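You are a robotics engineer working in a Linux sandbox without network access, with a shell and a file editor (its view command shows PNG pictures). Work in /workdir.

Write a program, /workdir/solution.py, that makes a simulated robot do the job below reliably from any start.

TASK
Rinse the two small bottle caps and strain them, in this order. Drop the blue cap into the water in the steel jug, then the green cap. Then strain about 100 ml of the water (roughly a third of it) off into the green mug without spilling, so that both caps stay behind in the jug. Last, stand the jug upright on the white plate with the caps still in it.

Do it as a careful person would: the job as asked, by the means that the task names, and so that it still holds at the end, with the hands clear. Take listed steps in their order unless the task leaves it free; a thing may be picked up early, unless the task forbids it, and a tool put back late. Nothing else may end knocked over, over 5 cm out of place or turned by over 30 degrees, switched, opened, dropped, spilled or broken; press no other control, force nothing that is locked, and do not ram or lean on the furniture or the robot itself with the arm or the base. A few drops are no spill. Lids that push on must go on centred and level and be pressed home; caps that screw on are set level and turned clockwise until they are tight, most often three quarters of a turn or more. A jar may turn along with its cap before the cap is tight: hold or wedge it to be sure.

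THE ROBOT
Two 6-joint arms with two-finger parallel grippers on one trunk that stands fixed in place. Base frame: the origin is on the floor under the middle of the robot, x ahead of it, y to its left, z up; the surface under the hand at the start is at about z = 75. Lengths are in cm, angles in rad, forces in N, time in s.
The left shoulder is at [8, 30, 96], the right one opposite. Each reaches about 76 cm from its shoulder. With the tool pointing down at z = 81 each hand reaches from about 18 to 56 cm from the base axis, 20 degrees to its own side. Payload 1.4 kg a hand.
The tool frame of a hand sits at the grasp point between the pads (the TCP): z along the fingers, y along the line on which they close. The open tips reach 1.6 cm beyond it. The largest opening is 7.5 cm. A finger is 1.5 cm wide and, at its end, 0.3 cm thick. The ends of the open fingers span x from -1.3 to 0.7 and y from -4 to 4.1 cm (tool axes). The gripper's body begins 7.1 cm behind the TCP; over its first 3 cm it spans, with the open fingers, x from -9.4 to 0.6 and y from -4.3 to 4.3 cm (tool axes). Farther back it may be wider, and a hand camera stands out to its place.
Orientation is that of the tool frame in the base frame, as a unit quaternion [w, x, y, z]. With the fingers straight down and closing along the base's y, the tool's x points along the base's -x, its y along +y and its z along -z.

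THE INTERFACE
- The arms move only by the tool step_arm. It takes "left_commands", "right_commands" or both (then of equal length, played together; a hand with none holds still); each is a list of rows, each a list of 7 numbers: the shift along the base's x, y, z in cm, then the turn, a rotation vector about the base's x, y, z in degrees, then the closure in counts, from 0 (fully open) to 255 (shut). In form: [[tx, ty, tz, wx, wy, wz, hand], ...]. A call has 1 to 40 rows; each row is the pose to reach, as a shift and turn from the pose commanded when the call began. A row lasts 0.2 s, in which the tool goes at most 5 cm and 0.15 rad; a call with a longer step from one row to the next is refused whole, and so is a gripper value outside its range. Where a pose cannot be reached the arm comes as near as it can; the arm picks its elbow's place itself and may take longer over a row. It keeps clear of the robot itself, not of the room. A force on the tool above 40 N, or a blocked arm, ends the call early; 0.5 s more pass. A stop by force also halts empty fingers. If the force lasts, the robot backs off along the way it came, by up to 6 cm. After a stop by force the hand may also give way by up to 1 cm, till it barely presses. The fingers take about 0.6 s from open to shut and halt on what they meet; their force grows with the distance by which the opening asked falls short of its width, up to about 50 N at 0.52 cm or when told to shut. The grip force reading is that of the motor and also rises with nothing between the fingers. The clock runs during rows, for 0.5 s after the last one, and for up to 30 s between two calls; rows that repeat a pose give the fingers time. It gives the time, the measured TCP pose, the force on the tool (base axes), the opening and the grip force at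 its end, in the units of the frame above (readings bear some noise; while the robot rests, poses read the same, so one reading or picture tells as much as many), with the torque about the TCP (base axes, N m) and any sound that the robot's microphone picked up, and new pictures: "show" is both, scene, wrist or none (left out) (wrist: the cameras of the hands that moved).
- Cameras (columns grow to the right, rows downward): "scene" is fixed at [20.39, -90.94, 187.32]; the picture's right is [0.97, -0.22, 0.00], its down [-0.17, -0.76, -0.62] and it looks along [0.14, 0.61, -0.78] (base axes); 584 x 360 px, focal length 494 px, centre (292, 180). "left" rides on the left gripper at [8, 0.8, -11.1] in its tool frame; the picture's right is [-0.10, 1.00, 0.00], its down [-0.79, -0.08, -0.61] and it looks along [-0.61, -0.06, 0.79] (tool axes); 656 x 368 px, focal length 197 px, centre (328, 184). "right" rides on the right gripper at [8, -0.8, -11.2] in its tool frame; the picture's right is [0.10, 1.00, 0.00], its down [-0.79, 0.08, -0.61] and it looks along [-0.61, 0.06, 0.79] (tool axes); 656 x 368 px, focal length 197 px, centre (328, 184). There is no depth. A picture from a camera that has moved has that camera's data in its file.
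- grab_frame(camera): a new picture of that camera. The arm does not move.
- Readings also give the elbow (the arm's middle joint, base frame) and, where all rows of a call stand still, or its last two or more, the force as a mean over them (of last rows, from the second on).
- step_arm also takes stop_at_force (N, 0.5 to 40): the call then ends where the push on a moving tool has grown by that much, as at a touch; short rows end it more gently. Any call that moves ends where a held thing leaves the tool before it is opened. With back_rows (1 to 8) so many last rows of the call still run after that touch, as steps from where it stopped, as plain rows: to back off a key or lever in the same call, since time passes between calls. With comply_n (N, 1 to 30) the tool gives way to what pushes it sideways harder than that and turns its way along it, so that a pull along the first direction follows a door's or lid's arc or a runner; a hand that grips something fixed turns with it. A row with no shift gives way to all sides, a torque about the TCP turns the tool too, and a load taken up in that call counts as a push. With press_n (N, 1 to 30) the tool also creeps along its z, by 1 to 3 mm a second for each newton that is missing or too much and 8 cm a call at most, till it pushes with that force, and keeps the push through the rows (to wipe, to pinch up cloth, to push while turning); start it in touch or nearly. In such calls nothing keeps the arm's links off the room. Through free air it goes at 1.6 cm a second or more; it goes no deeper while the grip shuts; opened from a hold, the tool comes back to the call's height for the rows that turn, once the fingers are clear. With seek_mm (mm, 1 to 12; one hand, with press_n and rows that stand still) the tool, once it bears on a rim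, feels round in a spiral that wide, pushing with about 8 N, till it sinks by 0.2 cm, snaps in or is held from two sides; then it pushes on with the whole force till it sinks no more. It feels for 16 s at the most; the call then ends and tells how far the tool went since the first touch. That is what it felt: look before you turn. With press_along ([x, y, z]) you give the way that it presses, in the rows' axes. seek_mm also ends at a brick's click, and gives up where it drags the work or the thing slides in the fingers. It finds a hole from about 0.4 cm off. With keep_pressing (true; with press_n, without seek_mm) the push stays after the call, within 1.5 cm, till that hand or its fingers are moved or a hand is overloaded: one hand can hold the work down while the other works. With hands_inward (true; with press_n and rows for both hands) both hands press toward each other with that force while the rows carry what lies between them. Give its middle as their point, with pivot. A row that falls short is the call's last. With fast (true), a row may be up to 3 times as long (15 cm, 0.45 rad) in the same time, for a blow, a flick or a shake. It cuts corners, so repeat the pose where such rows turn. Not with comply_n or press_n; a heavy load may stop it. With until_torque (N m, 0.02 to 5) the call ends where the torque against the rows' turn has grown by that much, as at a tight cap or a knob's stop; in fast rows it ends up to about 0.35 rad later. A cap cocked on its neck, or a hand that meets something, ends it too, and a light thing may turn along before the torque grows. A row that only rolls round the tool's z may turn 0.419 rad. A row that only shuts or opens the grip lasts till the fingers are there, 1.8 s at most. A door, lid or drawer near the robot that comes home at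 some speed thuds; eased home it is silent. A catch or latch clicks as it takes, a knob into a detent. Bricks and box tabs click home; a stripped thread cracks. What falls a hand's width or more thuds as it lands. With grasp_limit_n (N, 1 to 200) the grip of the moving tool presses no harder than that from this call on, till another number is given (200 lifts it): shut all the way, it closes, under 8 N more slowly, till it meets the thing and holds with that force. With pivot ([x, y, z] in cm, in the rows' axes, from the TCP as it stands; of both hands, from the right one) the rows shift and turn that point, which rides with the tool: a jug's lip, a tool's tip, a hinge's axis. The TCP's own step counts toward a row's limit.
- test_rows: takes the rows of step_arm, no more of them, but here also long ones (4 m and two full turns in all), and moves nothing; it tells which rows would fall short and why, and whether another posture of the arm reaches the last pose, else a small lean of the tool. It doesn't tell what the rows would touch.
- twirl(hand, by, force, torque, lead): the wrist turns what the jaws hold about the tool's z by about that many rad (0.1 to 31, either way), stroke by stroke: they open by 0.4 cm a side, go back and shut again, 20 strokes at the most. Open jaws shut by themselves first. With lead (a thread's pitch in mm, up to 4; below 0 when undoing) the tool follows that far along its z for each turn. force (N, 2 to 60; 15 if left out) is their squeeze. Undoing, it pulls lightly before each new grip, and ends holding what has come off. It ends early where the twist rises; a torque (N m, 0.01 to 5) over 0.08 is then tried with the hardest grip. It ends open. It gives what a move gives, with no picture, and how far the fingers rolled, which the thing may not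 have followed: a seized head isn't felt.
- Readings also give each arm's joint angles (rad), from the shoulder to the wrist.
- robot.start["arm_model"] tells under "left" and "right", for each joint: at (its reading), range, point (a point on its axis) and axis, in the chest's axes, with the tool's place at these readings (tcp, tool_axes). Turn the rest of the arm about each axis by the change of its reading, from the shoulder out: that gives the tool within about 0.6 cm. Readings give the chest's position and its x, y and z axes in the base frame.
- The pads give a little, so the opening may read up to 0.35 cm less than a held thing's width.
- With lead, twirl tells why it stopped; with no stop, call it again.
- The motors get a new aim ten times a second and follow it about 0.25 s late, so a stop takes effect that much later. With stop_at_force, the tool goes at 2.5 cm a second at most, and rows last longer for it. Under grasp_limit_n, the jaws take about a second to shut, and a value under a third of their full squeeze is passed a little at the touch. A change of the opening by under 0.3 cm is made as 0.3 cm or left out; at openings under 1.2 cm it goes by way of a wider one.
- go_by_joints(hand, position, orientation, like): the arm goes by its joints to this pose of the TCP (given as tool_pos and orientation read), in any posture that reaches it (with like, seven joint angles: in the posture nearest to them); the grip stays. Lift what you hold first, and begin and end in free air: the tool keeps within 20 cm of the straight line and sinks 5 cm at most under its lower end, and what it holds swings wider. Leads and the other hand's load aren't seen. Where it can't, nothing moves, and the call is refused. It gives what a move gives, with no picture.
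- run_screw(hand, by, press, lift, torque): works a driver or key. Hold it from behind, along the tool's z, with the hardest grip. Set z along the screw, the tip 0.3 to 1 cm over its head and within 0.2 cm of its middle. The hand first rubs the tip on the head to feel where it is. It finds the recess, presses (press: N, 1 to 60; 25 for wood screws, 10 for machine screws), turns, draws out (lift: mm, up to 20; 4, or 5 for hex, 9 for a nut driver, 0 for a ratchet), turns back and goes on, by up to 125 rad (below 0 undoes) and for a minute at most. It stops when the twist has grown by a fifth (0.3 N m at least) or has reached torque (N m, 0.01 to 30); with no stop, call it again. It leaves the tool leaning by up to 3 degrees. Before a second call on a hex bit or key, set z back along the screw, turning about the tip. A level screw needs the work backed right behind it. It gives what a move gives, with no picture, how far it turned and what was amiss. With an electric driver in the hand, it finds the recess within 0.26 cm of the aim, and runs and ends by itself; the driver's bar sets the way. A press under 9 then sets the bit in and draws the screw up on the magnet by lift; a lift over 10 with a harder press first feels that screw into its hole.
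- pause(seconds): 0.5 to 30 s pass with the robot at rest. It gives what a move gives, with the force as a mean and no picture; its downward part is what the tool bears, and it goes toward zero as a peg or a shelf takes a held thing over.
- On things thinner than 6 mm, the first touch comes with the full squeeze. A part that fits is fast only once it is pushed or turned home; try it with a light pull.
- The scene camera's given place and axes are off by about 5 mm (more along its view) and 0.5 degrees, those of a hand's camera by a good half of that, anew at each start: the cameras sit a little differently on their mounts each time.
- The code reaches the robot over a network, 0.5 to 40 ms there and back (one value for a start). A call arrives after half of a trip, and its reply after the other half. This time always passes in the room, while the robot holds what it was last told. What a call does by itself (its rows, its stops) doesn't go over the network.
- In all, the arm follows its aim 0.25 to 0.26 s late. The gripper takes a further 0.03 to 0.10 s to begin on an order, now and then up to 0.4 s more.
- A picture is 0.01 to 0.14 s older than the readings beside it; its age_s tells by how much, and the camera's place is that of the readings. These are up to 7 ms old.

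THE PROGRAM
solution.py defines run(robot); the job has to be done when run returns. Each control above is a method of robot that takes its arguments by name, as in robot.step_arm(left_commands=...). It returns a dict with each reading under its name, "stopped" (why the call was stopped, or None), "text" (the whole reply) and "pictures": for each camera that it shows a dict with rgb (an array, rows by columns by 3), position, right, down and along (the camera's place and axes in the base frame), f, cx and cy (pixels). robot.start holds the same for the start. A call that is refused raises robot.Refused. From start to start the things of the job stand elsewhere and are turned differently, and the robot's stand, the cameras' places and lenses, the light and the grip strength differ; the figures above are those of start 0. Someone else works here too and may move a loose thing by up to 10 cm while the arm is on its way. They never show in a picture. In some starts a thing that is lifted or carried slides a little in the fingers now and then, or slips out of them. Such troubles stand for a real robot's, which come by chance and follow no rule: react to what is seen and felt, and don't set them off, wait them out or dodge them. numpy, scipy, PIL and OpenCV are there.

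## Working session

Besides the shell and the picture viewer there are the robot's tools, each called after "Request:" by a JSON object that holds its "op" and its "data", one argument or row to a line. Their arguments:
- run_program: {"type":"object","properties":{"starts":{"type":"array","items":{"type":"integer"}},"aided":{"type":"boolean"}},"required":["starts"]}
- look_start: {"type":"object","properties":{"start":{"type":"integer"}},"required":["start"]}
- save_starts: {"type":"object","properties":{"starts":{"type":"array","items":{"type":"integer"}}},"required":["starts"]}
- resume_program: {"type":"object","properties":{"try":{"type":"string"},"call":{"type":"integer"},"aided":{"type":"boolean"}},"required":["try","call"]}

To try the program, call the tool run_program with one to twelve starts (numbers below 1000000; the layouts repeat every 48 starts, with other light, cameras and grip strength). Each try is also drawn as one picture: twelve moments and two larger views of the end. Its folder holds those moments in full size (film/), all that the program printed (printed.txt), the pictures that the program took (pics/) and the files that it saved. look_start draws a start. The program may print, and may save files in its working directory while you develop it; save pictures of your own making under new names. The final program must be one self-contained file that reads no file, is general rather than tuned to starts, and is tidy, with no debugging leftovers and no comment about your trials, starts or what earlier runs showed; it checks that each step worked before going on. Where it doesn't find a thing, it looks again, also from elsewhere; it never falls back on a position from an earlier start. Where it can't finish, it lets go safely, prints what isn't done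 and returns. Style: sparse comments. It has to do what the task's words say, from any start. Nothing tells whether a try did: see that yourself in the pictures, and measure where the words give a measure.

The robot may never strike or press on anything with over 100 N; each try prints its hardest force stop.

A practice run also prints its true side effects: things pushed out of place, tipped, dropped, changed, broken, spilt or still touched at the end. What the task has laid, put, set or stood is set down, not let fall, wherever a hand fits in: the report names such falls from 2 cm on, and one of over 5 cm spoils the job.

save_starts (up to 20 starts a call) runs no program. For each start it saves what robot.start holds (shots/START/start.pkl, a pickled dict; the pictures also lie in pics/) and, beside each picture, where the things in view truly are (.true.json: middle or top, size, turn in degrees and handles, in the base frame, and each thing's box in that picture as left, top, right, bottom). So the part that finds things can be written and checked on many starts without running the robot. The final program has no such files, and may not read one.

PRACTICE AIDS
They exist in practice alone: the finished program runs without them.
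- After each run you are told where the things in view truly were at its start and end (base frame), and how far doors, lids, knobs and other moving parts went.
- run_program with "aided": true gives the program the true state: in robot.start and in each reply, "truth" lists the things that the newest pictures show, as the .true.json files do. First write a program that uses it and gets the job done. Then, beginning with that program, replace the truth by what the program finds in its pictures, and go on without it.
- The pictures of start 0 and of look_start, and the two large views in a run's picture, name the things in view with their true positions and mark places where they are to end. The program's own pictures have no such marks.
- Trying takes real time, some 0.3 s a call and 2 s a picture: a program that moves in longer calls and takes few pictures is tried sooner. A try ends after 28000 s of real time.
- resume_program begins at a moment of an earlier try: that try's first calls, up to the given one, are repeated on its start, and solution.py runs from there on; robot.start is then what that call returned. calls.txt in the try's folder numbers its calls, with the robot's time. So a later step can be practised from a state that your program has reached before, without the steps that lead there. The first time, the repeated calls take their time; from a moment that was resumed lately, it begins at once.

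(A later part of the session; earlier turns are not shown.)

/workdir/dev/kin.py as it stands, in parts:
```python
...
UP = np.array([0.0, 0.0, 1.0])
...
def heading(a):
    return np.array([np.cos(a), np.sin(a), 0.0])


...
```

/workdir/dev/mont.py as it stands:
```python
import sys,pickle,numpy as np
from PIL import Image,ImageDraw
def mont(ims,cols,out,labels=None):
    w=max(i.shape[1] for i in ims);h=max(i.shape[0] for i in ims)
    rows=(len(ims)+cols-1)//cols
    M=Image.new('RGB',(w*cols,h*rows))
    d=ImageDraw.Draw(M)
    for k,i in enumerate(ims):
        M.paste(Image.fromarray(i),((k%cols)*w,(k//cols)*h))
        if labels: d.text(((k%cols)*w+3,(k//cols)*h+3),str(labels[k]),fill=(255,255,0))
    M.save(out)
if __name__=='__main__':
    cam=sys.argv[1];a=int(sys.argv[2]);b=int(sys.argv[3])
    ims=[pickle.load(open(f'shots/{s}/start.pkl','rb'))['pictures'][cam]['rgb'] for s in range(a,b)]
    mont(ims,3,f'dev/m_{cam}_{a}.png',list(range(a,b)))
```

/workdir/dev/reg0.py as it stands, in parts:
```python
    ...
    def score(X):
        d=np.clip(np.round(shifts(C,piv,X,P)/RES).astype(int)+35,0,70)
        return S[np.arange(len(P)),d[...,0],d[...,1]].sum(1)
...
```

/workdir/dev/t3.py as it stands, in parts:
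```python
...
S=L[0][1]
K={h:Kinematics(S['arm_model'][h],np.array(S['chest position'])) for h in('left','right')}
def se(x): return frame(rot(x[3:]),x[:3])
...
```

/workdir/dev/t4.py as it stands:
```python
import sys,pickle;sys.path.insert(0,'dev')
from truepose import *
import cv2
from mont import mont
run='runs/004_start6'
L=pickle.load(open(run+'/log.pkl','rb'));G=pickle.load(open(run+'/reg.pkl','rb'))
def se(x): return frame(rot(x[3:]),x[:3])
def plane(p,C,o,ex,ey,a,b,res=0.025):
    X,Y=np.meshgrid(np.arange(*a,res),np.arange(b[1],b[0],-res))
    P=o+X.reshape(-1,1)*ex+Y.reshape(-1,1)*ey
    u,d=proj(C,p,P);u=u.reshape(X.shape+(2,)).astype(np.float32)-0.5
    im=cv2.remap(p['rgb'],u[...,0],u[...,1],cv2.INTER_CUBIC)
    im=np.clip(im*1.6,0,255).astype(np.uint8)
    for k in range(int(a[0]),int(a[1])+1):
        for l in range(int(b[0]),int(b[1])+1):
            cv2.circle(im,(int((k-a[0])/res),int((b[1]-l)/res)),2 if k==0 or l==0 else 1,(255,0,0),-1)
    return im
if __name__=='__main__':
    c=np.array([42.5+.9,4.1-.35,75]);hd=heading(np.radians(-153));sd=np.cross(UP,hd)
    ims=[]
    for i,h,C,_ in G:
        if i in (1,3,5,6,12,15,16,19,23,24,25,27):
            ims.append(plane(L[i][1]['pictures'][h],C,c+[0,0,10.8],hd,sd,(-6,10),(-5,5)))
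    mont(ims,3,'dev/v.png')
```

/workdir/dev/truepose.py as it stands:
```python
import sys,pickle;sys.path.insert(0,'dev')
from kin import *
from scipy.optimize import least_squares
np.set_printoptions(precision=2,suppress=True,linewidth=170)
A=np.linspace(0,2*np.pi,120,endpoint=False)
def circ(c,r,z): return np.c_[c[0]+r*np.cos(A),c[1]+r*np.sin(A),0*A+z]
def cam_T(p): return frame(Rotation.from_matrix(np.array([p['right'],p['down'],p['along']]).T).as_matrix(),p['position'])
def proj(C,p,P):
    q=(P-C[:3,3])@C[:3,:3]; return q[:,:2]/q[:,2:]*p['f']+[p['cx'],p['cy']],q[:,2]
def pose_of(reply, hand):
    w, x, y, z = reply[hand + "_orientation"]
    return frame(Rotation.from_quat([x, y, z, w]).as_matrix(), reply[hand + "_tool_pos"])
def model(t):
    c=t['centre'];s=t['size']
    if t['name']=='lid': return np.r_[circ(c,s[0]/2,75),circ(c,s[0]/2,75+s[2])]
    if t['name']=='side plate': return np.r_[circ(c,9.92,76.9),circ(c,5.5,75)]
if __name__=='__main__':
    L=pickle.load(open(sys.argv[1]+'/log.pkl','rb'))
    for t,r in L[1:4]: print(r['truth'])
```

View /workdir/dev/v.png

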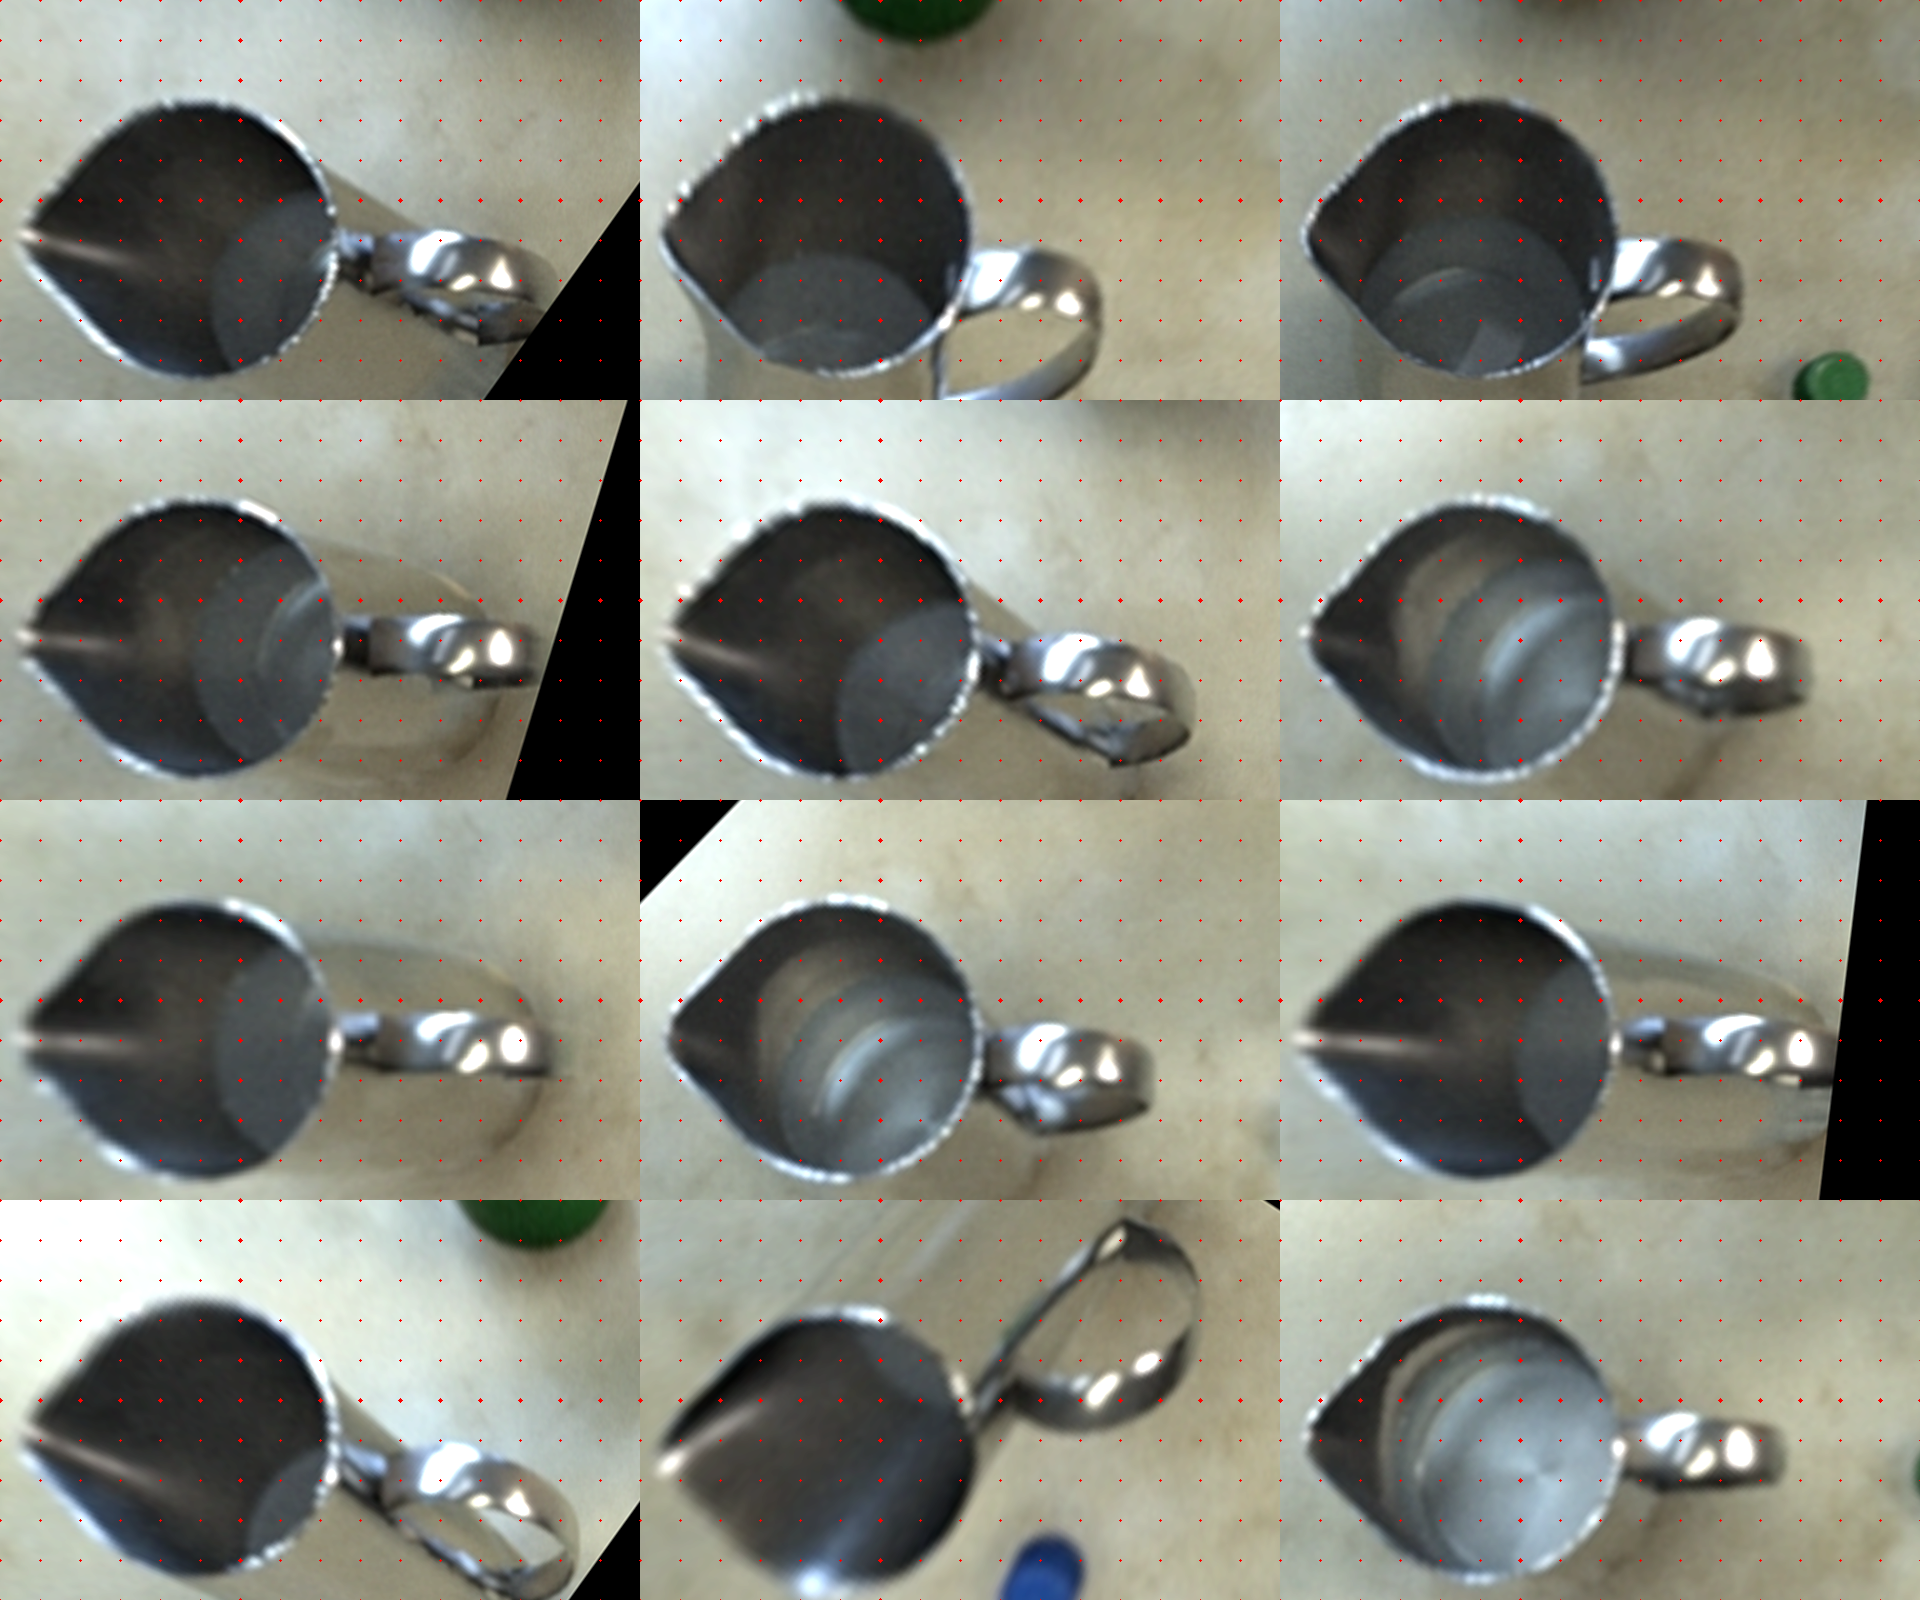

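```bash
cd /workdir; cat > dev/t5.py <<'E'
import sys;sys.path.insert(0,'dev')
from t4 import *
hd=heading(np.radians(-153));sd=np.cross(UP,hd)
c=np.array([42.5+.9,4.1-.35,75])-1.05*hd-0.97*sd;print(c)
ims=[]
for i,h,C,_ in G:
    v=C[:3,3]-c;print(i,np.round([v@hd,v@sd,v[2]],1),end=';')
    if i in (4,8,11,13,7,26):
        ims.append(plane(L[i][1]['pictures'][h],C,c+sd*0.7*np.sign(v@sd),hd,UP,(-6,10),(-1,12),0.025))
mont(ims,3,'dev/v.png')
E
python3 dev/t5.py
```

```text
[43.9   5.09 75.  ]
1 [12.5 -6.2 25.9];2 [20.5 -0.1 21.4];3 [ -1.1 -15.3  29.1];4 [  9.2 -20.7  21. ];5 [-0.9 -9.7 27.6];6 [13.2 -2.3 29.7];7 [ -4.3 -14.   27.4];8 [  5.8 -14.4  25.4];9 [ -4.8 -14.   25.5];10 [12.8 -5.5 26.8];11 [ -5.6 -18.8  20.1];12 [12.8 -8.5 28.5];13 [  5.2 -23.8  21.9];14 [11.8 -8.7 27.1];15 [10.  -5.6 34.1];16 [16.4 -1.4 30.4];17 [15.7 16.7 22.7];18 [20.7 -3.6 21.7];19 [ 6.9 -6.5 30.5];20 [20.7  0.7 21.7];21 [23.  -0.8 25.1];22 [17.4  6.2 22.8];23 [16.1 -2.2 27.2];24 [ 14.1 -10.   24. ];25 [13.2 16.  27. ];26 [11.1 16.2 23. ];27 [ 5.1 -2.9 34.5];28 [ 7.7 18.1 21.4];
```

View /workdir/dev/v.png

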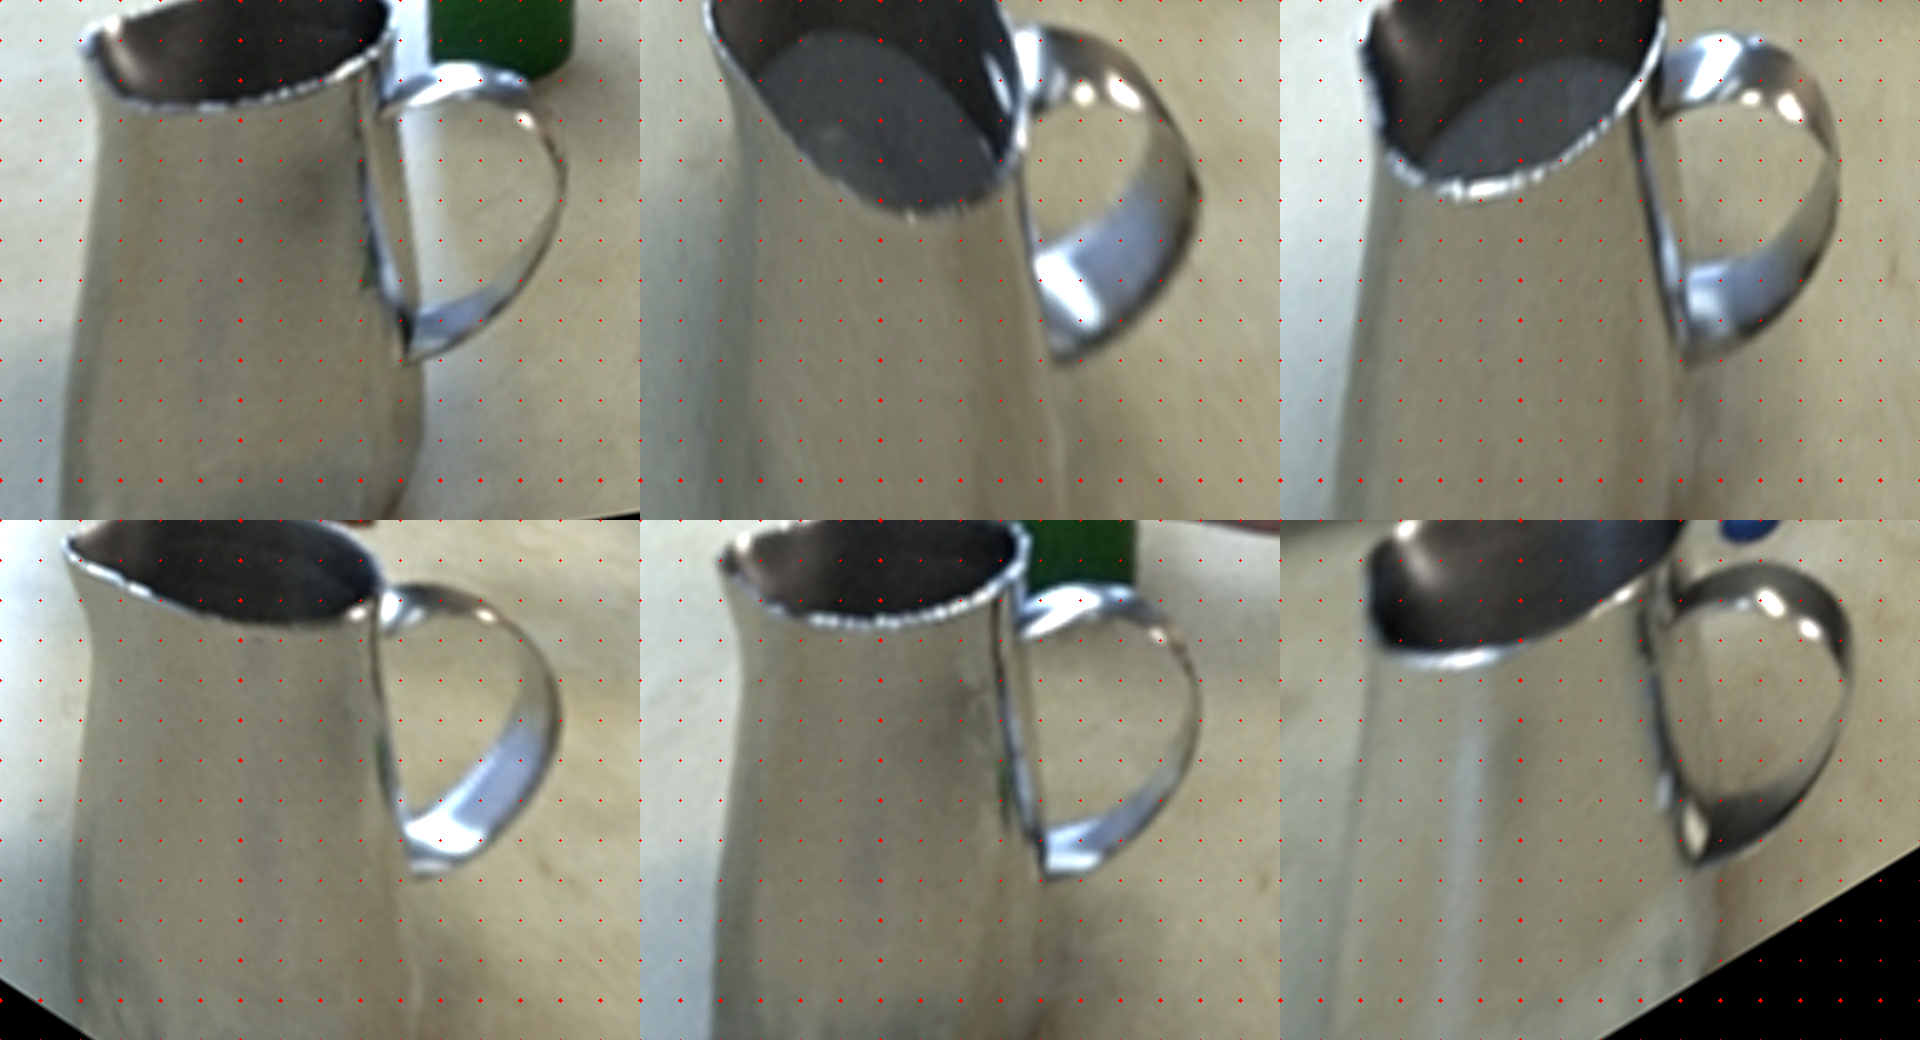

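```bash
cd /workdir; cat > dev/t6.py <<'E'
import sys;sys.path.insert(0,'dev')
from t4 import *
ims=[]
for i,y in ((2,-3.75),(4,3.75)):
    r=L[i][1];p=r['pictures']['left'];M=np.linalg.inv(pose_of(r,'left'))@cam_T(p)
    ims.append(plane(p,M,np.array([0,y,0]),np.array([1,0,0]),np.array([0,0,-1]),(-11,5),(-3,10),0.025))
print(M)
hd=heading(np.radians(-89));sd=np.cross(UP,hd)
c=np.array([50+1.4,-16.6+1.0,75])
for i,h,C,_ in G:
    if i in (6,16,25):
        ims.append(plane(L[i][1]['pictures'][h],C,c+UP*9.3,hd,sd,(-6,10),(-6,7),0.025))
    if i in (2,):
        ims.append(plane(L[i][1]['pictures'][h],C,c,hd,UP,(-6,10),(-1,12),0.025))
mont(ims,3,'dev/v.png')
E
python3 dev/t6.py
```

```text
[[ -0.1   -0.79  -0.61   8.05]
 [  1.    -0.08  -0.06   0.79]
 [  0.    -0.61   0.79 -11.13]
 [  0.     0.     0.     1.  ]]
```

View /workdir/dev/v.png

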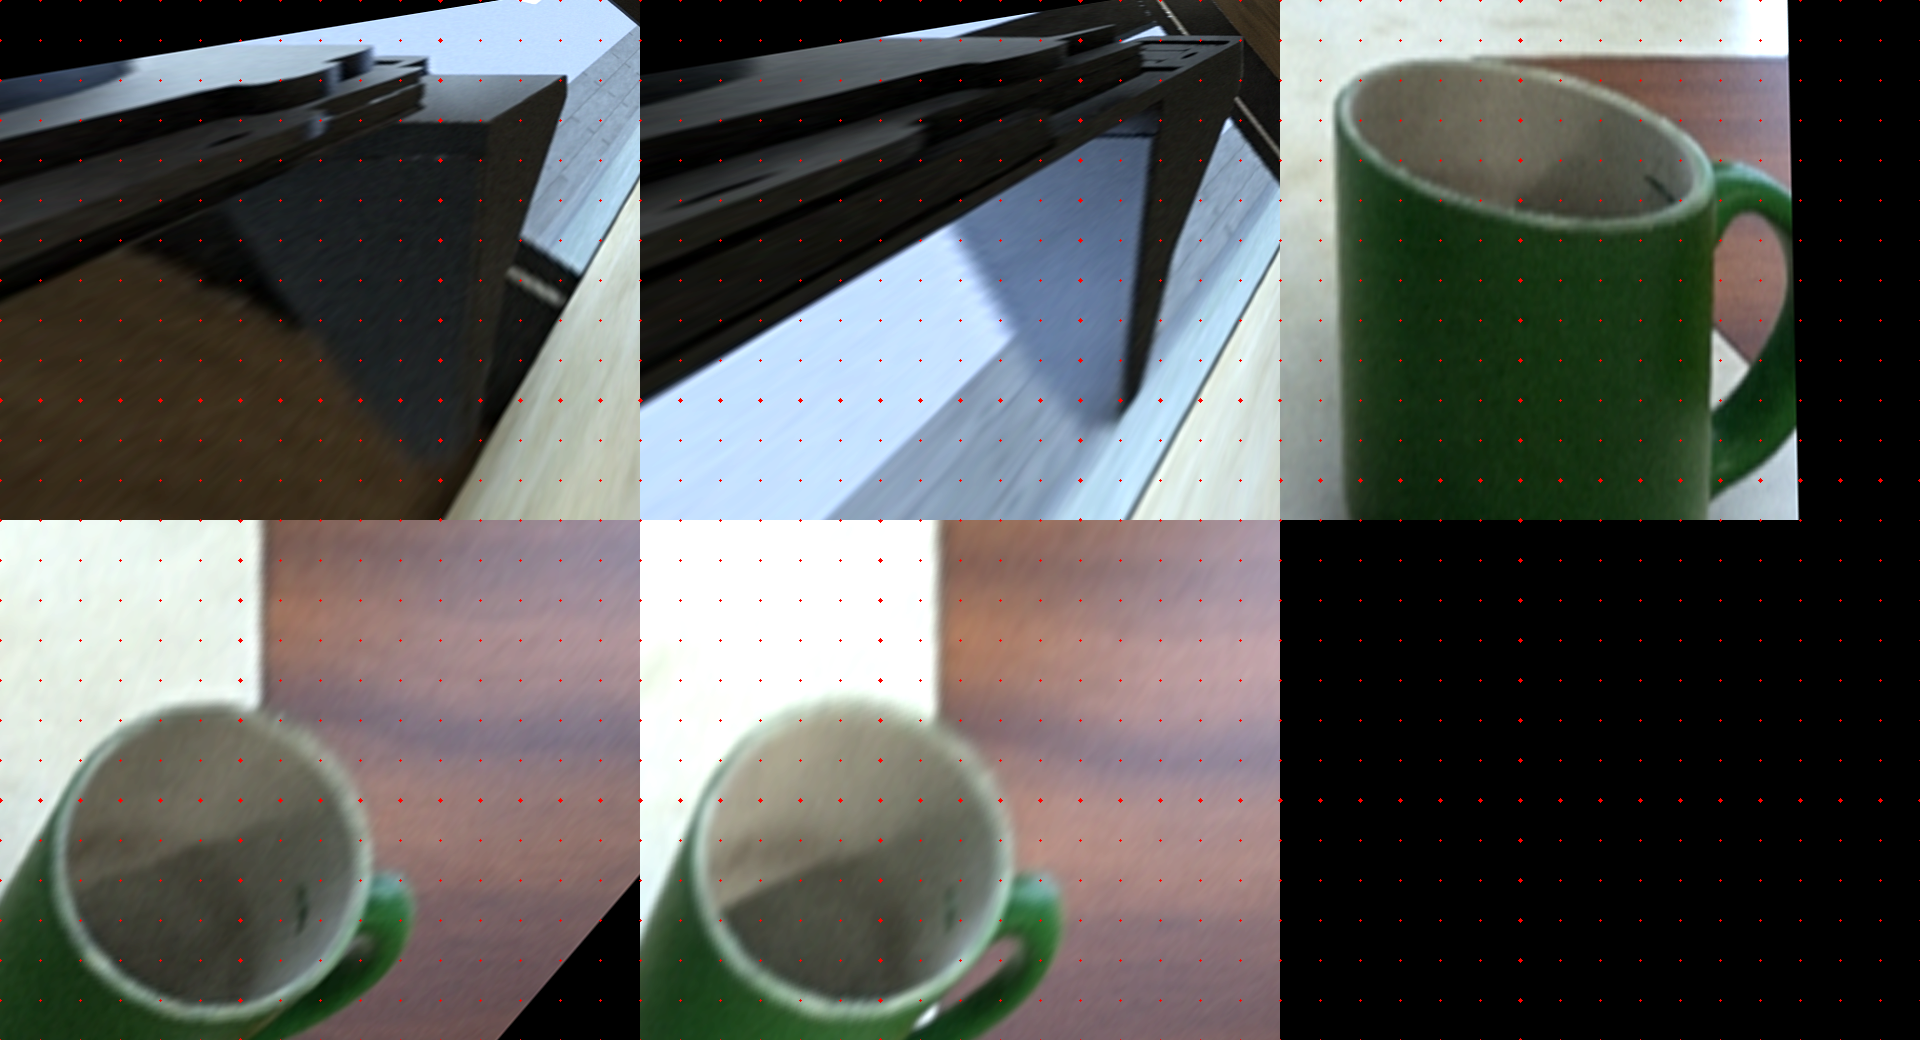

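```bash
cd /workdir; cat > dev/p0_geom.py <<'E'
import cv2
import numpy as np
from scipy.optimize import least_squares
from scipy.spatial.transform import Rotation

TABLE = 75.0
UP = np.array([0.0, 0.0, 1.0])
rad = np.radians


# ---------------------------------------------------------------- geometry

def rot(vec):
    return cv2.Rodrigues(np.asarray(vec, float))[0]


def rotvec(R):
    return Rotation.from_matrix(R).as_rotvec()


def unit(v):
    v = np.asarray(v, float)
    return v / np.linalg.norm(v)


def frame(R, p):
    T = np.eye(4)
    T[:3, :3], T[:3, 3] = R, p
    return T


def inverse(T):
    return frame(T[:3, :3].T, -T[:3, :3].T @ T[:3, 3])


def apply(T, points):
    return np.asarray(points, float) @ T[:3, :3].T + T[:3, 3]


def shifted(T, by):
    return frame(T[:3, :3], T[:3, 3] + by)


def turned(T, vec, pivot):
    R = rot(vec)
    return frame(R @ T[:3, :3], pivot + R @ (T[:3, 3] - pivot))


def gap(A, B):
    """Distance and angle between two poses."""
    return np.linalg.norm(A[:3, 3] - B[:3, 3]), np.linalg.norm(rotvec(A[:3, :3] @ B[:3, :3].T))


def between(A, B, step, turn):
    """Poses along the straight way from A to B, without A."""
    v, d = rotvec(B[:3, :3] @ A[:3, :3].T), B[:3, 3] - A[:3, 3]
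    n = int(max(np.linalg.norm(d) / step, np.linalg.norm(v) / turn)) + 1
    return [frame(rot(v * s) @ A[:3, :3], A[:3, 3] + d * s) for s in np.arange(1, n + 1) / n]


def wrap(a):
    return (a + np.pi) % (2 * np.pi) - np.pi


def heading(a):
    return np.array([np.cos(a), np.sin(a), 0.0])


def bearing(v):
    return np.arctan2(v[1], v[0])


def standing(xy, yaw=0.0, lift=0.0):
    return frame(rot(UP * yaw), [xy[0], xy[1], TABLE + lift])


def tool_pose(pos, azimuth, lean, flip=False):
    """Fingers leaning from straight down toward the azimuth; the camera trails, or leads when flipped."""
    z = heading(azimuth) * np.sin(lean) - UP * np.cos(lean)
    y = heading(azimuth + np.pi / 2) * (-1 if flip else 1)
    return frame(np.column_stack([np.cross(y, z), y, z]), pos)


def ring(radius, z, n=48):
    a = np.arange(n) * 2 * np.pi / n
    return np.column_stack([radius * np.cos(a), radius * np.sin(a), np.full(n, z)])


def blur(a, sigma):
    return cv2.GaussianBlur(a, (0, 0), sigma)


class Kinematics:
    """Six joints: a yaw, three parallel pitches, a wrist yaw and a roll."""
    JOINTS = [0, 1, 3, 4, 5, 6]

    def __init__(self, model, chest):
        J = self.JOINTS
        self.at = np.array(model["at"])[J]
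        self.range = np.array(model["range"])[J]
        self.point = P = np.array(model["point"])[J] + chest
        self.axis = A = np.array([unit(model["axis"][j]) for j in J])
        axes = Rotation.from_matrix(np.array(model["tool_axes"]).T).as_matrix()
        self.home = frame(axes, np.array(model["tcp"]) + chest)
        self.base = P[0] * [1, 1, 0]
        out = np.cross(A[1], UP)
        self.yaw0 = bearing(out)
        wrist = P[5] + A[5] * ((P[4] - P[5]) @ A[5])
        flat = [np.array([(p - self.base) @ out, p[2]]) for p in (P[1], P[2], P[3], wrist)]
        links = np.diff(flat, axis=0)
        self.shoulder = flat[0]
        self.length = np.linalg.norm(links, axis=1)
        self.slope0 = np.arctan2(links[:, 1], links[:, 0])
        self.wrist = apply(inverse(self.home), wrist)
        self.swing0 = np.arcsin(axes[:, 2] @ A[1])
        self.swing_sign = np.sign(np.cross(A[4], axes[:, 2]) @ A[1])
        self.roll_sign = np.sign(A[5] @ axes[:, 2])

    def chain(self, q):
        T, out = np.eye(4), []
        for p, a, d in zip(self.point, self.axis, q - self.at):
            R = rot(a * d)
            T = T @ frame(R, p - R @ p)
            out.append(T)
        return out

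    def fk(self, q):
        return self.chain(q)[-1] @ self.home

    def ik(self, T):
        """Elbow-up joint angles for a tool pose, or None beyond the reach."""
        z = T[:3, 2]
        w = apply(T, self.wrist) - self.base
        yaw = bearing(w)
        c, s = np.cos(yaw), np.sin(yaw)
        swing = np.arcsin(np.clip(z[1] * c - z[0] * s, -1, 1))
        pitch = wrap(np.arctan2(z[2], z[0] * c + z[1] * s) + np.pi / 2) - np.pi / 2
        a, b, hand = self.length
        d = np.array([np.hypot(w[0], w[1]) - hand * np.cos(pitch), w[2] - hand * np.sin(pitch)]) - self.shoulder
        cos_bend = (d @ d - a * a - b * b) / (2 * a * b)
        if abs(cos_bend) > 1:
            return None
        bend = np.arccos(cos_bend)
        upper = bearing(d) + np.arctan2(b * np.sin(bend), a + b * cos_bend)
        drop = self.slope0 - [upper, upper - bend, pitch]
        q = self.at + [wrap(yaw - self.yaw0) * self.axis[0, 2], drop[0], drop[1] - drop[0], drop[2] - drop[1],
                       (swing - self.swing0) * self.swing_sign, 0]
        M = self.fk(q)[:3, :3].T @ T[:3, :3]
        q[5] = wrap(q[5] + self.roll_sign * np.arctan2(M[1, 0], M[0, 0]))
        return q

    def margin(self, q):
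        """Room to the nearest joint stop; a straight elbow counts as one."""
        bend = self.slope0[0] - self.slope0[1] + q[2] - self.at[2]
        return min((q - self.range[:, 0]).min(), (self.range[:, 1] - q).min(), 0.5 * (bend - 0.1))

    def places(self, q):
        """Joint points, joint axes and the tool pose."""
        chain = self.chain(q)
        return (np.array([apply(T, p) for T, p in zip(chain, self.point)]),
                np.array([T[:3, :3] @ a for T, a in zip(chain, self.axis)]), chain[-1] @ self.home)

    def torques(self, q, load=None):
        """Rough gravity torques (N m); load is (kg, place in the tool frame)."""
        P, A, T = self.places(q)
        masses = [(1.2, (P[1] + P[2]) / 2, 2), (1.0, (P[2] + P[3]) / 2, 3), (0.4, P[3], 3), (0.4, P[4], 4),
                  (0.7, apply(T, [-4, 0, -10]), 6)]
        if load is not None:
            masses.append((load[0], apply(T, load[1]), 6))
        out = np.zeros(6)
        for kg, c, n in masses:
            r = c - P[:n]
            out[:n] += 0.098 * kg * (r[:, 0] * A[:n, 1] - r[:, 1] * A[:n, 0])
        return out
E
cat > dev/p1_cal.py <<'E'


# ---------------------------------------------------------------- cameras and self-calibration

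class View:
    """A picture with the pose of its camera."""

    def __init__(self, picture):
        axes = np.array([picture["right"], picture["down"], picture["along"]]).T
        self.pose = frame(Rotation.from_matrix(axes).as_matrix(), picture["position"])
        self.rgb = np.asarray(picture["rgb"], np.float32)
        self.f, self.centre = picture["f"], np.array([picture["cx"], picture["cy"]]) - 0.5
        self.free = np.ones(self.rgb.shape[:2], np.uint8)

    @property
    def eye(self):
        return self.pose[:3, 3]

    def pixels(self, points):
        q = (np.asarray(points) - self.eye) @ self.pose[:3, :3]
        return np.where(q[..., 2:] > 0.5, q[..., :2] / np.maximum(q[..., 2:], 0.5) * self.f + self.centre, -1e4)

    def rays(self, pixels):
        """Directions in the camera's own axes."""
        u = (np.asarray(pixels) - self.centre) / self.f
        return np.concatenate([u, np.ones(u.shape[:-1] + (1,))], axis=-1)

    def on_plane(self, pixels, z):
        return hit_plane(self.pose, self.rays(pixels), z)

    def sample(self, image, points):
        """The image's values at a 2-d array of world points; 0 outside the picture."""
        u = self.pixels(points).astype(np.float32)
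        return cv2.remap(image, u[..., 0], u[..., 1], cv2.INTER_LINEAR)

    def outline(self, points, grow=0):
        """Mask of the convex hull of world points."""
        mask = np.zeros(self.rgb.shape[:2], np.uint8)
        u = self.pixels(points)
        u = u[u[:, 0] > -1e4]
        if len(u) > 2:
            hull = cv2.convexHull(np.round(np.clip(u, -5000, 5000)).astype(np.int32))
            cv2.fillConvexPoly(mask, hull, 1)
            if grow:
                cv2.polylines(mask, [hull], True, 1, 2 * grow)
        return mask


def hit_plane(pose, rays, z):
    d = rays @ pose[:3, :3].T
    return pose[:3, 3] + d * ((z - pose[2, 3]) / np.minimum(d[..., 2:], -1e-3))


def nudged(pose, x, pivot):
    return shifted(turned(pose, x[3:], pivot), x[:3])


class TableMap:
    """The grain of the table top as the scene camera sees it. Hand pictures are located on it."""
    STEP, ORIGIN, SIZE = 0.2, np.array([8.0, -75.0]), (460, 750)

    def __init__(self, scene):
        i, j = np.indices(self.SIZE)
        self.points = np.dstack([self.ORIGIN[0] + self.STEP * i, self.ORIGIN[1] + self.STEP * j,
                                 np.full(self.SIZE, TABLE)])
        self.grain, self.known = self.texture(scene, scene.pose, 9.0)

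    def texture(self, view, pose, reach):
        """Fine detail of the picture laid out on the table, without dark things and hard edges."""
        height = pose[2, 3] - TABLE
        points = apply(view.pose @ inverse(pose), self.points)
        light = np.log(view.rgb @ np.float32([0.25, 0.3, 0.45]) + 4)
        light = view.sample(blur(light, max(0.3, 0.35 * view.f * self.STEP / height)), points)
        ok = view.sample(view.free.astype(np.float32), points) > 0.99
        ok &= np.linalg.norm(self.points[..., :2] - pose[:2, 3], axis=2) < reach * height
        if ok.any():
            ok &= light > np.percentile(light[ok], 70) - 0.7
        edge = np.hypot(*np.gradient(blur(light, 1.2))) > 0.035
        w = (cv2.dilate((edge | ~ok).astype(np.uint8), np.ones((5, 5))) == 0).astype(np.float32)

        def mean(a, sigma):
            return blur(a * w, sigma) / (blur(w, sigma) + 1e-4)

        detail = mean(light, 1.2) - mean(light, 5)
        return np.clip(detail / (np.sqrt(mean(detail ** 2, 15)) + 1e-3), -2.5, 2.5) * w, w

    def patches(self, view, pose, reach, half, span, stride):
        """Centres of textured patches and their correlation with the map over all shifts up to span."""
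        grain, w = self.texture(view, pose, reach)
        size, pad = 2 * half + 1, half + span
        usable = (cv2.blur(w, (size, size)) > 0.45) & (cv2.blur(self.known, (size, size)) > 0.3)
        centres, scores = [], []
        for i, j in np.argwhere(usable[pad:-pad:stride, pad:-pad:stride]) * stride + pad:
            own = np.s_[i - half:i + half + 1, j - half:j + half + 1]
            around = self.grain[i - pad:i + pad + 1, j - pad:j + pad + 1]
            scores.append(cv2.matchTemplate(around, grain[own], cv2.TM_CCORR) / size ** 2)
            centres.append(self.points[own][w[own] > 0].mean(axis=0))
        return np.array(centres), np.array(scores)

    def search(self, view, pivot, spread):
        """Coarse camera pose: the one for which most patches agree with the map."""
        pose, span = view.pose, 35
        centres, scores = self.patches(view, pose, 2.0, 20, span, 20)
        if len(centres) < 4:
            return pose
        scores = np.array([np.maximum(blur(s, 1.5), 0) ** 2 for s in scores])

        def merit(X):
            R = Rotation.from_rotvec(X[:, 3:]).as_matrix()
            eye = (pivot + R @ (pose[:3, 3] - pivot) + X[:, :3])[:, None]
            d = (centres - pose[:3, 3]) @ R.transpose(0, 2, 1)
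            hits = eye + d * (TABLE - eye[..., 2:]) / np.minimum(d[..., 2:], -1e-3)
            k = np.clip(np.round((hits - centres) / self.STEP) + span, 0, 2 * span).astype(int)
            return scores[np.arange(len(centres)), k[..., 0], k[..., 1]].sum(axis=1)

        dice = np.random.default_rng(0)
        X = dice.normal(size=(20000, 6)) * spread
        for scale in (0.3, 0.2, 0.1, 0.05):
            X = X[np.argsort(-merit(X))[:100]]
            X = np.vstack([X, np.repeat(X, 30, axis=0) + dice.normal(size=(3000, 6)) * spread * scale])
        return nudged(pose, X[np.argmax(merit(X))], pivot)

    def locate(self, view, pivot, doubt):
        """Corrects view.pose; doubt is its error (cm, rad). Gives matched rays and table points, or None."""
        spread = np.repeat(doubt, 3)
        pose = self.search(view, pivot, spread) if doubt[1] > 0.02 else view.pose
        x = np.r_[apply(pose @ inverse(view.pose), pivot) - pivot, rotvec(pose[:3, :3] @ view.pose[:3, :3].T)]
        for span in (8, 4):
            centres, scores = self.patches(view, pose, 2.5, 15, span, 12)
            found = [(c, peak(s)) for c, s in zip(centres, scores)]
            found = [(c, p) for c, p in found if p is not None and p[2] > 0.15]
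            if len(found) < 12:
                return None
            seen, peaks = (np.array(a) for a in zip(*found))
            rays = (seen - pose[:3, 3]) @ pose[:3, :3]
            seen[:, :2] += (peaks[:, :2] - span) * self.STEP

            def misses(x):
                return (hit_plane(nudged(view.pose, x, pivot), rays, TABLE) - seen)[:, :2] * peaks[:, 2:] / 0.04

            x = least_squares(lambda x: np.r_[misses(x).ravel(), 2 * x / spread], x, loss="cauchy", x_scale=spread).x
            pose = nudged(view.pose, x, pivot)
        good = np.linalg.norm(misses(x), axis=1) / peaks[:, 2] * 0.04 < 0.2
        view.support = int(good.sum()), len(centres)
        if good.sum() < max(12, 0.2 * len(centres)):
            return None
        view.pose = pose
        return rays[good], seen[good]


def peak(score):
    """Sub-pixel row, column and height of an inner maximum."""
    i, j = np.unravel_index(np.argmax(score), score.shape)
    if not (0 < i < score.shape[0] - 1 and 0 < j < score.shape[1] - 1):
        return None
    return (i + vertex(*score[i - 1:i + 2, j]), j + vertex(*score[i, j - 1:j + 2]), score[i, j])


def vertex(a, b, c):
    return (c - a) / (2 * (2 * b - a - c) + 1e-9)


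class Calibration:
    """Joint offsets, joint flex and camera mounts, fitted to hand pictures located on the table."""
    FLEX = np.array([0.0, 0.002, 0.005, 0.005, 0.005, 0.0])
    HAND_SPREAD = [0.02] * 3 + [0.04] * 3 + [0.3] * 3 + [0.005] * 3
    SPREAD = np.array([0.6] * 3 + [0.009] * 3 + [0.002] * 3 + 2 * HAND_SPREAD)

    def __init__(self, kinematics, scene):
        self.kinematics, self.scene, self.scene_given = kinematics, scene, scene.pose
        self.x = np.zeros(len(self.SPREAD))
        self.shots = []
        self.map = TableMap(scene)

    @staticmethod
    def own(x, name):
        return x[9:21] if name == "left" else x[21:33]

    def bias(self, name, torques, x=None):
        """True joint angles less those read."""
        x = self.x if x is None else x
        return self.own(x, name)[:6] + (self.FLEX + np.r_[0, x[6:9], x[8], 0]) * torques

    def mount(self, name, given, x=None):
        m = self.own(self.x if x is None else x, name)[6:]
        return given @ frame(rot(m[3:]), m[:3])

    def doubt(self, name):
        n = sum(shot[0] == name for shot in self.shots)
        return (0.7, 0.06) if n == 0 else (0.6, 0.025) if n < 3 else (0.3, 0.008)

    def add(self, name, q, given_mount, rays, points):
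        keep = np.linspace(0, len(rays) - 1, min(len(rays), 60)).astype(int)
        scene_rays = apply(inverse(self.scene.pose), points[keep])
        self.shots.append((name, q, self.kinematics[name].torques(q), given_mount, rays[keep], scene_rays))

    def misses(self, x):
        scene = nudged(self.scene_given, x[:6], self.scene_given[:3, 3])
        out = [x / self.SPREAD]
        for name, q, torques, given, rays, scene_rays in self.shots:
            pose = self.kinematics[name].fk(q + self.bias(name, torques, x)) @ self.mount(name, given, x)
            miss = (hit_plane(pose, rays, TABLE) - hit_plane(scene, scene_rays, TABLE))[:, :2]
            out.append(miss.ravel() / 0.35)
        return np.concatenate(out)

    def fit(self):
        self.x = least_squares(self.misses, self.x, x_scale=self.SPREAD, max_nfev=8).x
        self.scene.pose = nudged(self.scene_given, self.x[:6], self.scene_given[:3, 3])
        self.map = TableMap(self.scene)
E
cat > dev/lib.py <<'E'
import glob,os,pickle,json,sys,time
_d=os.path.dirname(os.path.abspath(__file__))
for _f in sorted(glob.glob(_d+'/p[0-9]_*.py')): exec(compile(open(_f).read(),_f,'exec'),globals())
np.set_printoptions(precision=2,suppress=True,linewidth=170)
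sys.path.insert(0,_d)
from mont import mont
def pose_of(reply, hand):
    w, x, y, z = reply[hand + "_orientation"]
    return frame(Rotation.from_quat([x, y, z, w]).as_matrix(), reply[hand + "_tool_pos"])
def shot(s):
    d=pickle.load(open(f'{_d}/../shots/{s}/start.pkl','rb'));T={}
    for c in ['scene','right','left']:
        for t in json.load(open(f'{_d}/../shots/{s}/pics/000_{c}.true.json'))['things']:
            n={3.2:'blue',2.7:'green',11.6:'mug',12.5:'jug',20.0:'plate'}[t['size'][0]];T[n]=t
    return d,T
def kins(S): return {h:Kinematics(S['arm_model'][h],np.array(S['chest position'])) for h in('left','right')}
E
cat > dev/t7.py <<'E'
import sys;sys.path.insert(0,'dev')
from lib import *
L=pickle.load(open('runs/004_start6/log.pkl','rb'));K=kins(L[0][1])
E=[]
for h,r in L[1:-1]:
    E.append(gap(K[h].fk(np.array(r[h+'_joint angles'])[Kinematics.JOINTS]),pose_of(r,h)))
print('fk vs reading',np.mean(E,0)*[1,57],np.max(E,0)*[1,57])
for s in range(36):
    d,T=shot(s);m=TableMap(View(d['pictures']['scene']));o=[]
    for h in('left','right'):
        v=View(d['pictures'][h]);v.support=None;C=v.pose;P=pose_of(d,h)
        r=m.locate(v,P[:3,3],(0.7,0.06))
        o.append(f"{h[0]} {'ok' if r else 'FAIL'} {v.support} {apply(v.pose@inverse(C),P[:3,3])-P[:3,3]} {np.degrees(gap(v.pose,C)[1]):.1f}")
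    print(s,*o)
E
python3 dev/t7.py
```

```text
fk vs reading [0.06 0.1 ] [0.1  0.17]
0 l ok (155, 319) [ 0.87 -0.43  0.08] 4.3 r ok (134, 268) [0.36 0.24 0.12] 2.0
1 l FAIL (25, 157) [0. 0. 0.] 0.0 r ok (132, 240) [-0.28  0.93 -0.34] 2.7
2 l ok (227, 355) [-0.24 -0.03 -0.34] 4.5 r ok (116, 163) [ 0.27 -0.55 -0.35] 7.1
3 l ok (208, 324) [-0.11 -0.75 -0.6 ] 1.9 r ok (116, 185) [ 0.26 -0.57  0.12] 3.6
4 l ok (114, 221) [-0.29  0.01  0.31] 2.6 r ok (209, 292) [0.43 0.68 0.04] 3.6
5 l ok (127, 237) [ 0.84  0.35 -0.16] 1.3 r ok (234, 316) [0.73 0.37 0.31] 7.0
6 l ok (123, 309) [-0.43  0.18 -0.35] 6.5 r ok (112, 188) [ 0.08  0.54 -0.46] 3.3
7 l ok (152, 248) [ 1.49  0.03 -0.3 ] 1.6 r ok (187, 274) [ 1.64  0.63 -0.42] 5.4
8 l ok (157, 311) [-0.39  1.28  0.96] 4.2 r ok (74, 189) [-0.41  0.6  -0.16] 4.2
9 l ok (150, 258) [-0.65  0.74  0.44] 4.0 r ok (27, 104) [-0.16  0.93 -0.2 ] 3.5
10 l ok (115, 254) [-0.52  0.45  0.1 ] 5.3 r ok (130, 173) [ 0.17  0.57 -0.32] 1.6
11 l ok (245, 401) [ 0.11 -1.47 -0.05] 2.9 r ok (122, 200) [ 0.09 -1.1  -0.22] 2.7
12 l ok (191, 314) [ 0.16  0.18 -0.25] 2.6 r ok (240, 350) [-0.01  1.11 -0.06] 5.7
13 l ok (167, 304) [-0.3   0.49  0.23] 3.9 r ok (81, 159) [-1.05 -0.02  0.36] 3.6
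14 l ok (195, 315) [-0.43  0.99 -0.2 ] 3.4 r ok (138, 194) [-0.41  1.24 -0.36] 2.1
15 l ok (126, 281) [-0.12 -1.26  0.1 ] 3.0 r ok (96, 157) [ 0.04 -1.04 -0.56] 1.7
16 l ok (204, 354) [-0.69  0.36 -0.14] 6.5 r ok (82, 150) [-0.03  0.24  0.15] 3.7
17 l ok (214, 317) [-1.36  0.14  0.6 ] 3.7 r ok (59, 97) [-0.27  0.47 -0.03] 6.7
18 l ok (219, 393) [-0.07 -0.26 -0.16] 2.9 r ok (92, 154) [ 0.49 -0.01 -0.39] 3.8
19 l ok (196, 336) [ 0.03 -0.37  0.08] 2.7 r ok (99, 157) [ 0.07 -0.16  0.14] 3.8
20 l ok (209, 307) [ 0.24  0.77 -0.05] 1.6 r ok (292, 390) [0.7  0.04 0.5 ] 4.3
21 l ok (143, 258) [2.55 0.58 0.  ] 2.3 r ok (147, 221) [ 3.24 -0.19  0.13] 2.1
22 l ok (98, 218) [-0.2   0.22 -0.24] 5.7 r ok (118, 272) [ 0.4   1.4  -0.79] 3.3
23 l ok (195, 315) [-0.46  0.04  0.15] 4.7 r ok (321, 432) [-0.05  0.14  0.09] 5.6
24 l ok (135, 284) [-0.17  0.63  0.36] 2.0 r ok (79, 121) [ 0.05  1.31 -0.55] 1.4
25 l ok (118, 242) [0.04 0.57 0.63] 3.1 r ok (206, 299) [ 0.63 -0.43  0.13] 6.6
26 l ok (129, 267) [ 0.06 -0.34  0.18] 3.8 r ok (207, 290) [-0.96 -1.01 -0.2 ] 1.5
27 l ok (195, 332) [-0.28  1.05  0.25] 3.2 r ok (98, 176) [-0.43  0.1  -0.32] 3.9
28 l ok (163, 293) [ 0.02 -1.6  -0.4 ] 4.4 r ok (84, 272) [-0.85 -2.04  0.1 ] 4.2
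29 l ok (150, 258) [-0.51  0.48  0.41] 2.8 r ok (243, 320) [-0.4   0.53 -0.3 ] 3.9
30 l ok (42, 110) [-0.42 -0.72 -0.55] 4.5 r ok (174, 265) [-0.36 -1.86  0.06] 1.8
31 l ok (119, 198) [ 0.25  0.13 -0.09] 10.6 r ok (151, 251) [ 0.82  0.41 -0.31] 3.3
32 l ok (138, 276) [-0.52  0.47  0.52] 7.3 r ok (208, 332) [-0.34  0.16  0.03] 4.4
33 l ok (136, 298) [ 0.92  0.07 -0.2 ] 2.7 r ok (148, 272) [ 0.91 -0.17 -0.03] 5.5
34 l ok (178, 346) [0.34 0.53 0.3 ] 3.4 r ok (107, 172) [ 0.46  0.09 -0.16] 1.7
35 l ok (144, 260) [-0.05 -0.1  -0.22] 5.6 r ok (94, 228) [-0.45  0.61 -0.44] 3.4
```

```bash
cd /workdir; cat > dev/t8.py <<'E'
import sys;sys.path.insert(0,'dev')
from lib import *
H=np.array([(3.6,9.1),(4.5,9.55),(5.5,9.7),(6.5,9.5),(7.3,8.9),(7.85,8.0),(8.0,7.2),(7.8,6.1),(7.2,5.0),(6.3,4.0),(5.3,3.35),(4.3,3.05)])
t=np.linspace(0,len(H)-1,100);H=np.c_[np.interp(t,range(len(H)),H[:,0]),np.interp(t,range(len(H)),H[:,1])]
F=np.array([(0.75,1.6),(-0.7,1.6),(-4.7,-4.3),(-6,-7.1),(-9.4,-7.1),(-9.4,-10),(0.75,-10)])
FP=np.concatenate([np.linspace(F[i],F[(i+1)%len(F)],20) for i in range(len(F))])
PAD=np.array([(0.6,1.4),(-0.6,1.4),(-3.7,-3),(0.6,-3)],np.float32)
ims=[];lab=[]
for flip in(False,True):
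  for a in(-30,-15,0,15,30,45,60,70):
    best=None
    for r in np.arange(4,9,.1):
      for h in np.arange(4,10,.1):
        G=tool_pose([r,0,h],np.pi,rad(a),flip)
        P=apply(G,np.c_[FP[:,0],0*FP[:,0],FP[:,1]])[:,[0,2]]
        if ((P[:,0]<4.3-0.09*P[:,1]+0.7)&(P[:,1]<11.8)).any() or P[:,1].min()<1.5: continue
        S=apply(inverse(G),np.c_[H[:,0],0*H[:,0],H[:,1]])[:,[0,2]]
        ins=(S[:,0]<0.6)&(S[:,1]<1.4)&(S[:,1]>-3)&(S[:,0]>-0.6+(S[:,1]-1.4)*0.7)
        if ins.sum()<2: continue
        Q=S[ins];sc=np.linalg.norm(Q-Q.mean(0),axis=1).mean()*min(1,ins.sum()/25)
        if best is None or sc>best[0]: best=(sc,r,h,P,Q)
    if best is None: continue
    im=np.full((440,440,3),255,np.uint8);px=lambda P:np.c_[P[:,0]*18+100,430-P[:,1]*18].astype(np.int32)
    cv2.polylines(im,[px(H)],False,(0,0,0),2);cv2.polylines(im,[px(np.array([(-4.3,0),(4.3,0),(3.4,11),(-4.4,11),(-3.4,9)]))],True,(0,0,0),1);cv2.polylines(im,[px(best[3])],True,(255,0,0),1)
    im[:14]=0;ims.append(im);lab.append(f'{flip} {a} sc {best[0]:.2f} r {best[1]:.1f} h {best[2]:.1f}')
mont(ims,4,'dev/v.png',lab);print(*lab,sep='\n')
E
python3 dev/t8.py
```

```text
False 0 sc 1.18 r 8.5 h 7.6
False 15 sc 1.65 r 7.4 h 6.2
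False 30 sc 1.65 r 7.0 h 5.8
False 45 sc 1.69 r 6.7 h 5.2
False 60 sc 1.71 r 6.4 h 4.5
False 70 sc 1.58 r 6.4 h 4.3
True -30 sc 1.25 r 7.2 h 7.4
True -15 sc 1.37 r 6.4 h 5.4
True 0 sc 1.52 r 5.5 h 5.0
True 15 sc 1.30 r 5.9 h 4.5
True 30 sc 1.23 r 6.3 h 5.2
True 45 sc 1.23 r 6.3 h 5.0
True 60 sc 0.92 r 6.0 h 9.7
True 70 sc 1.13 r 5.9 h 9.5
```

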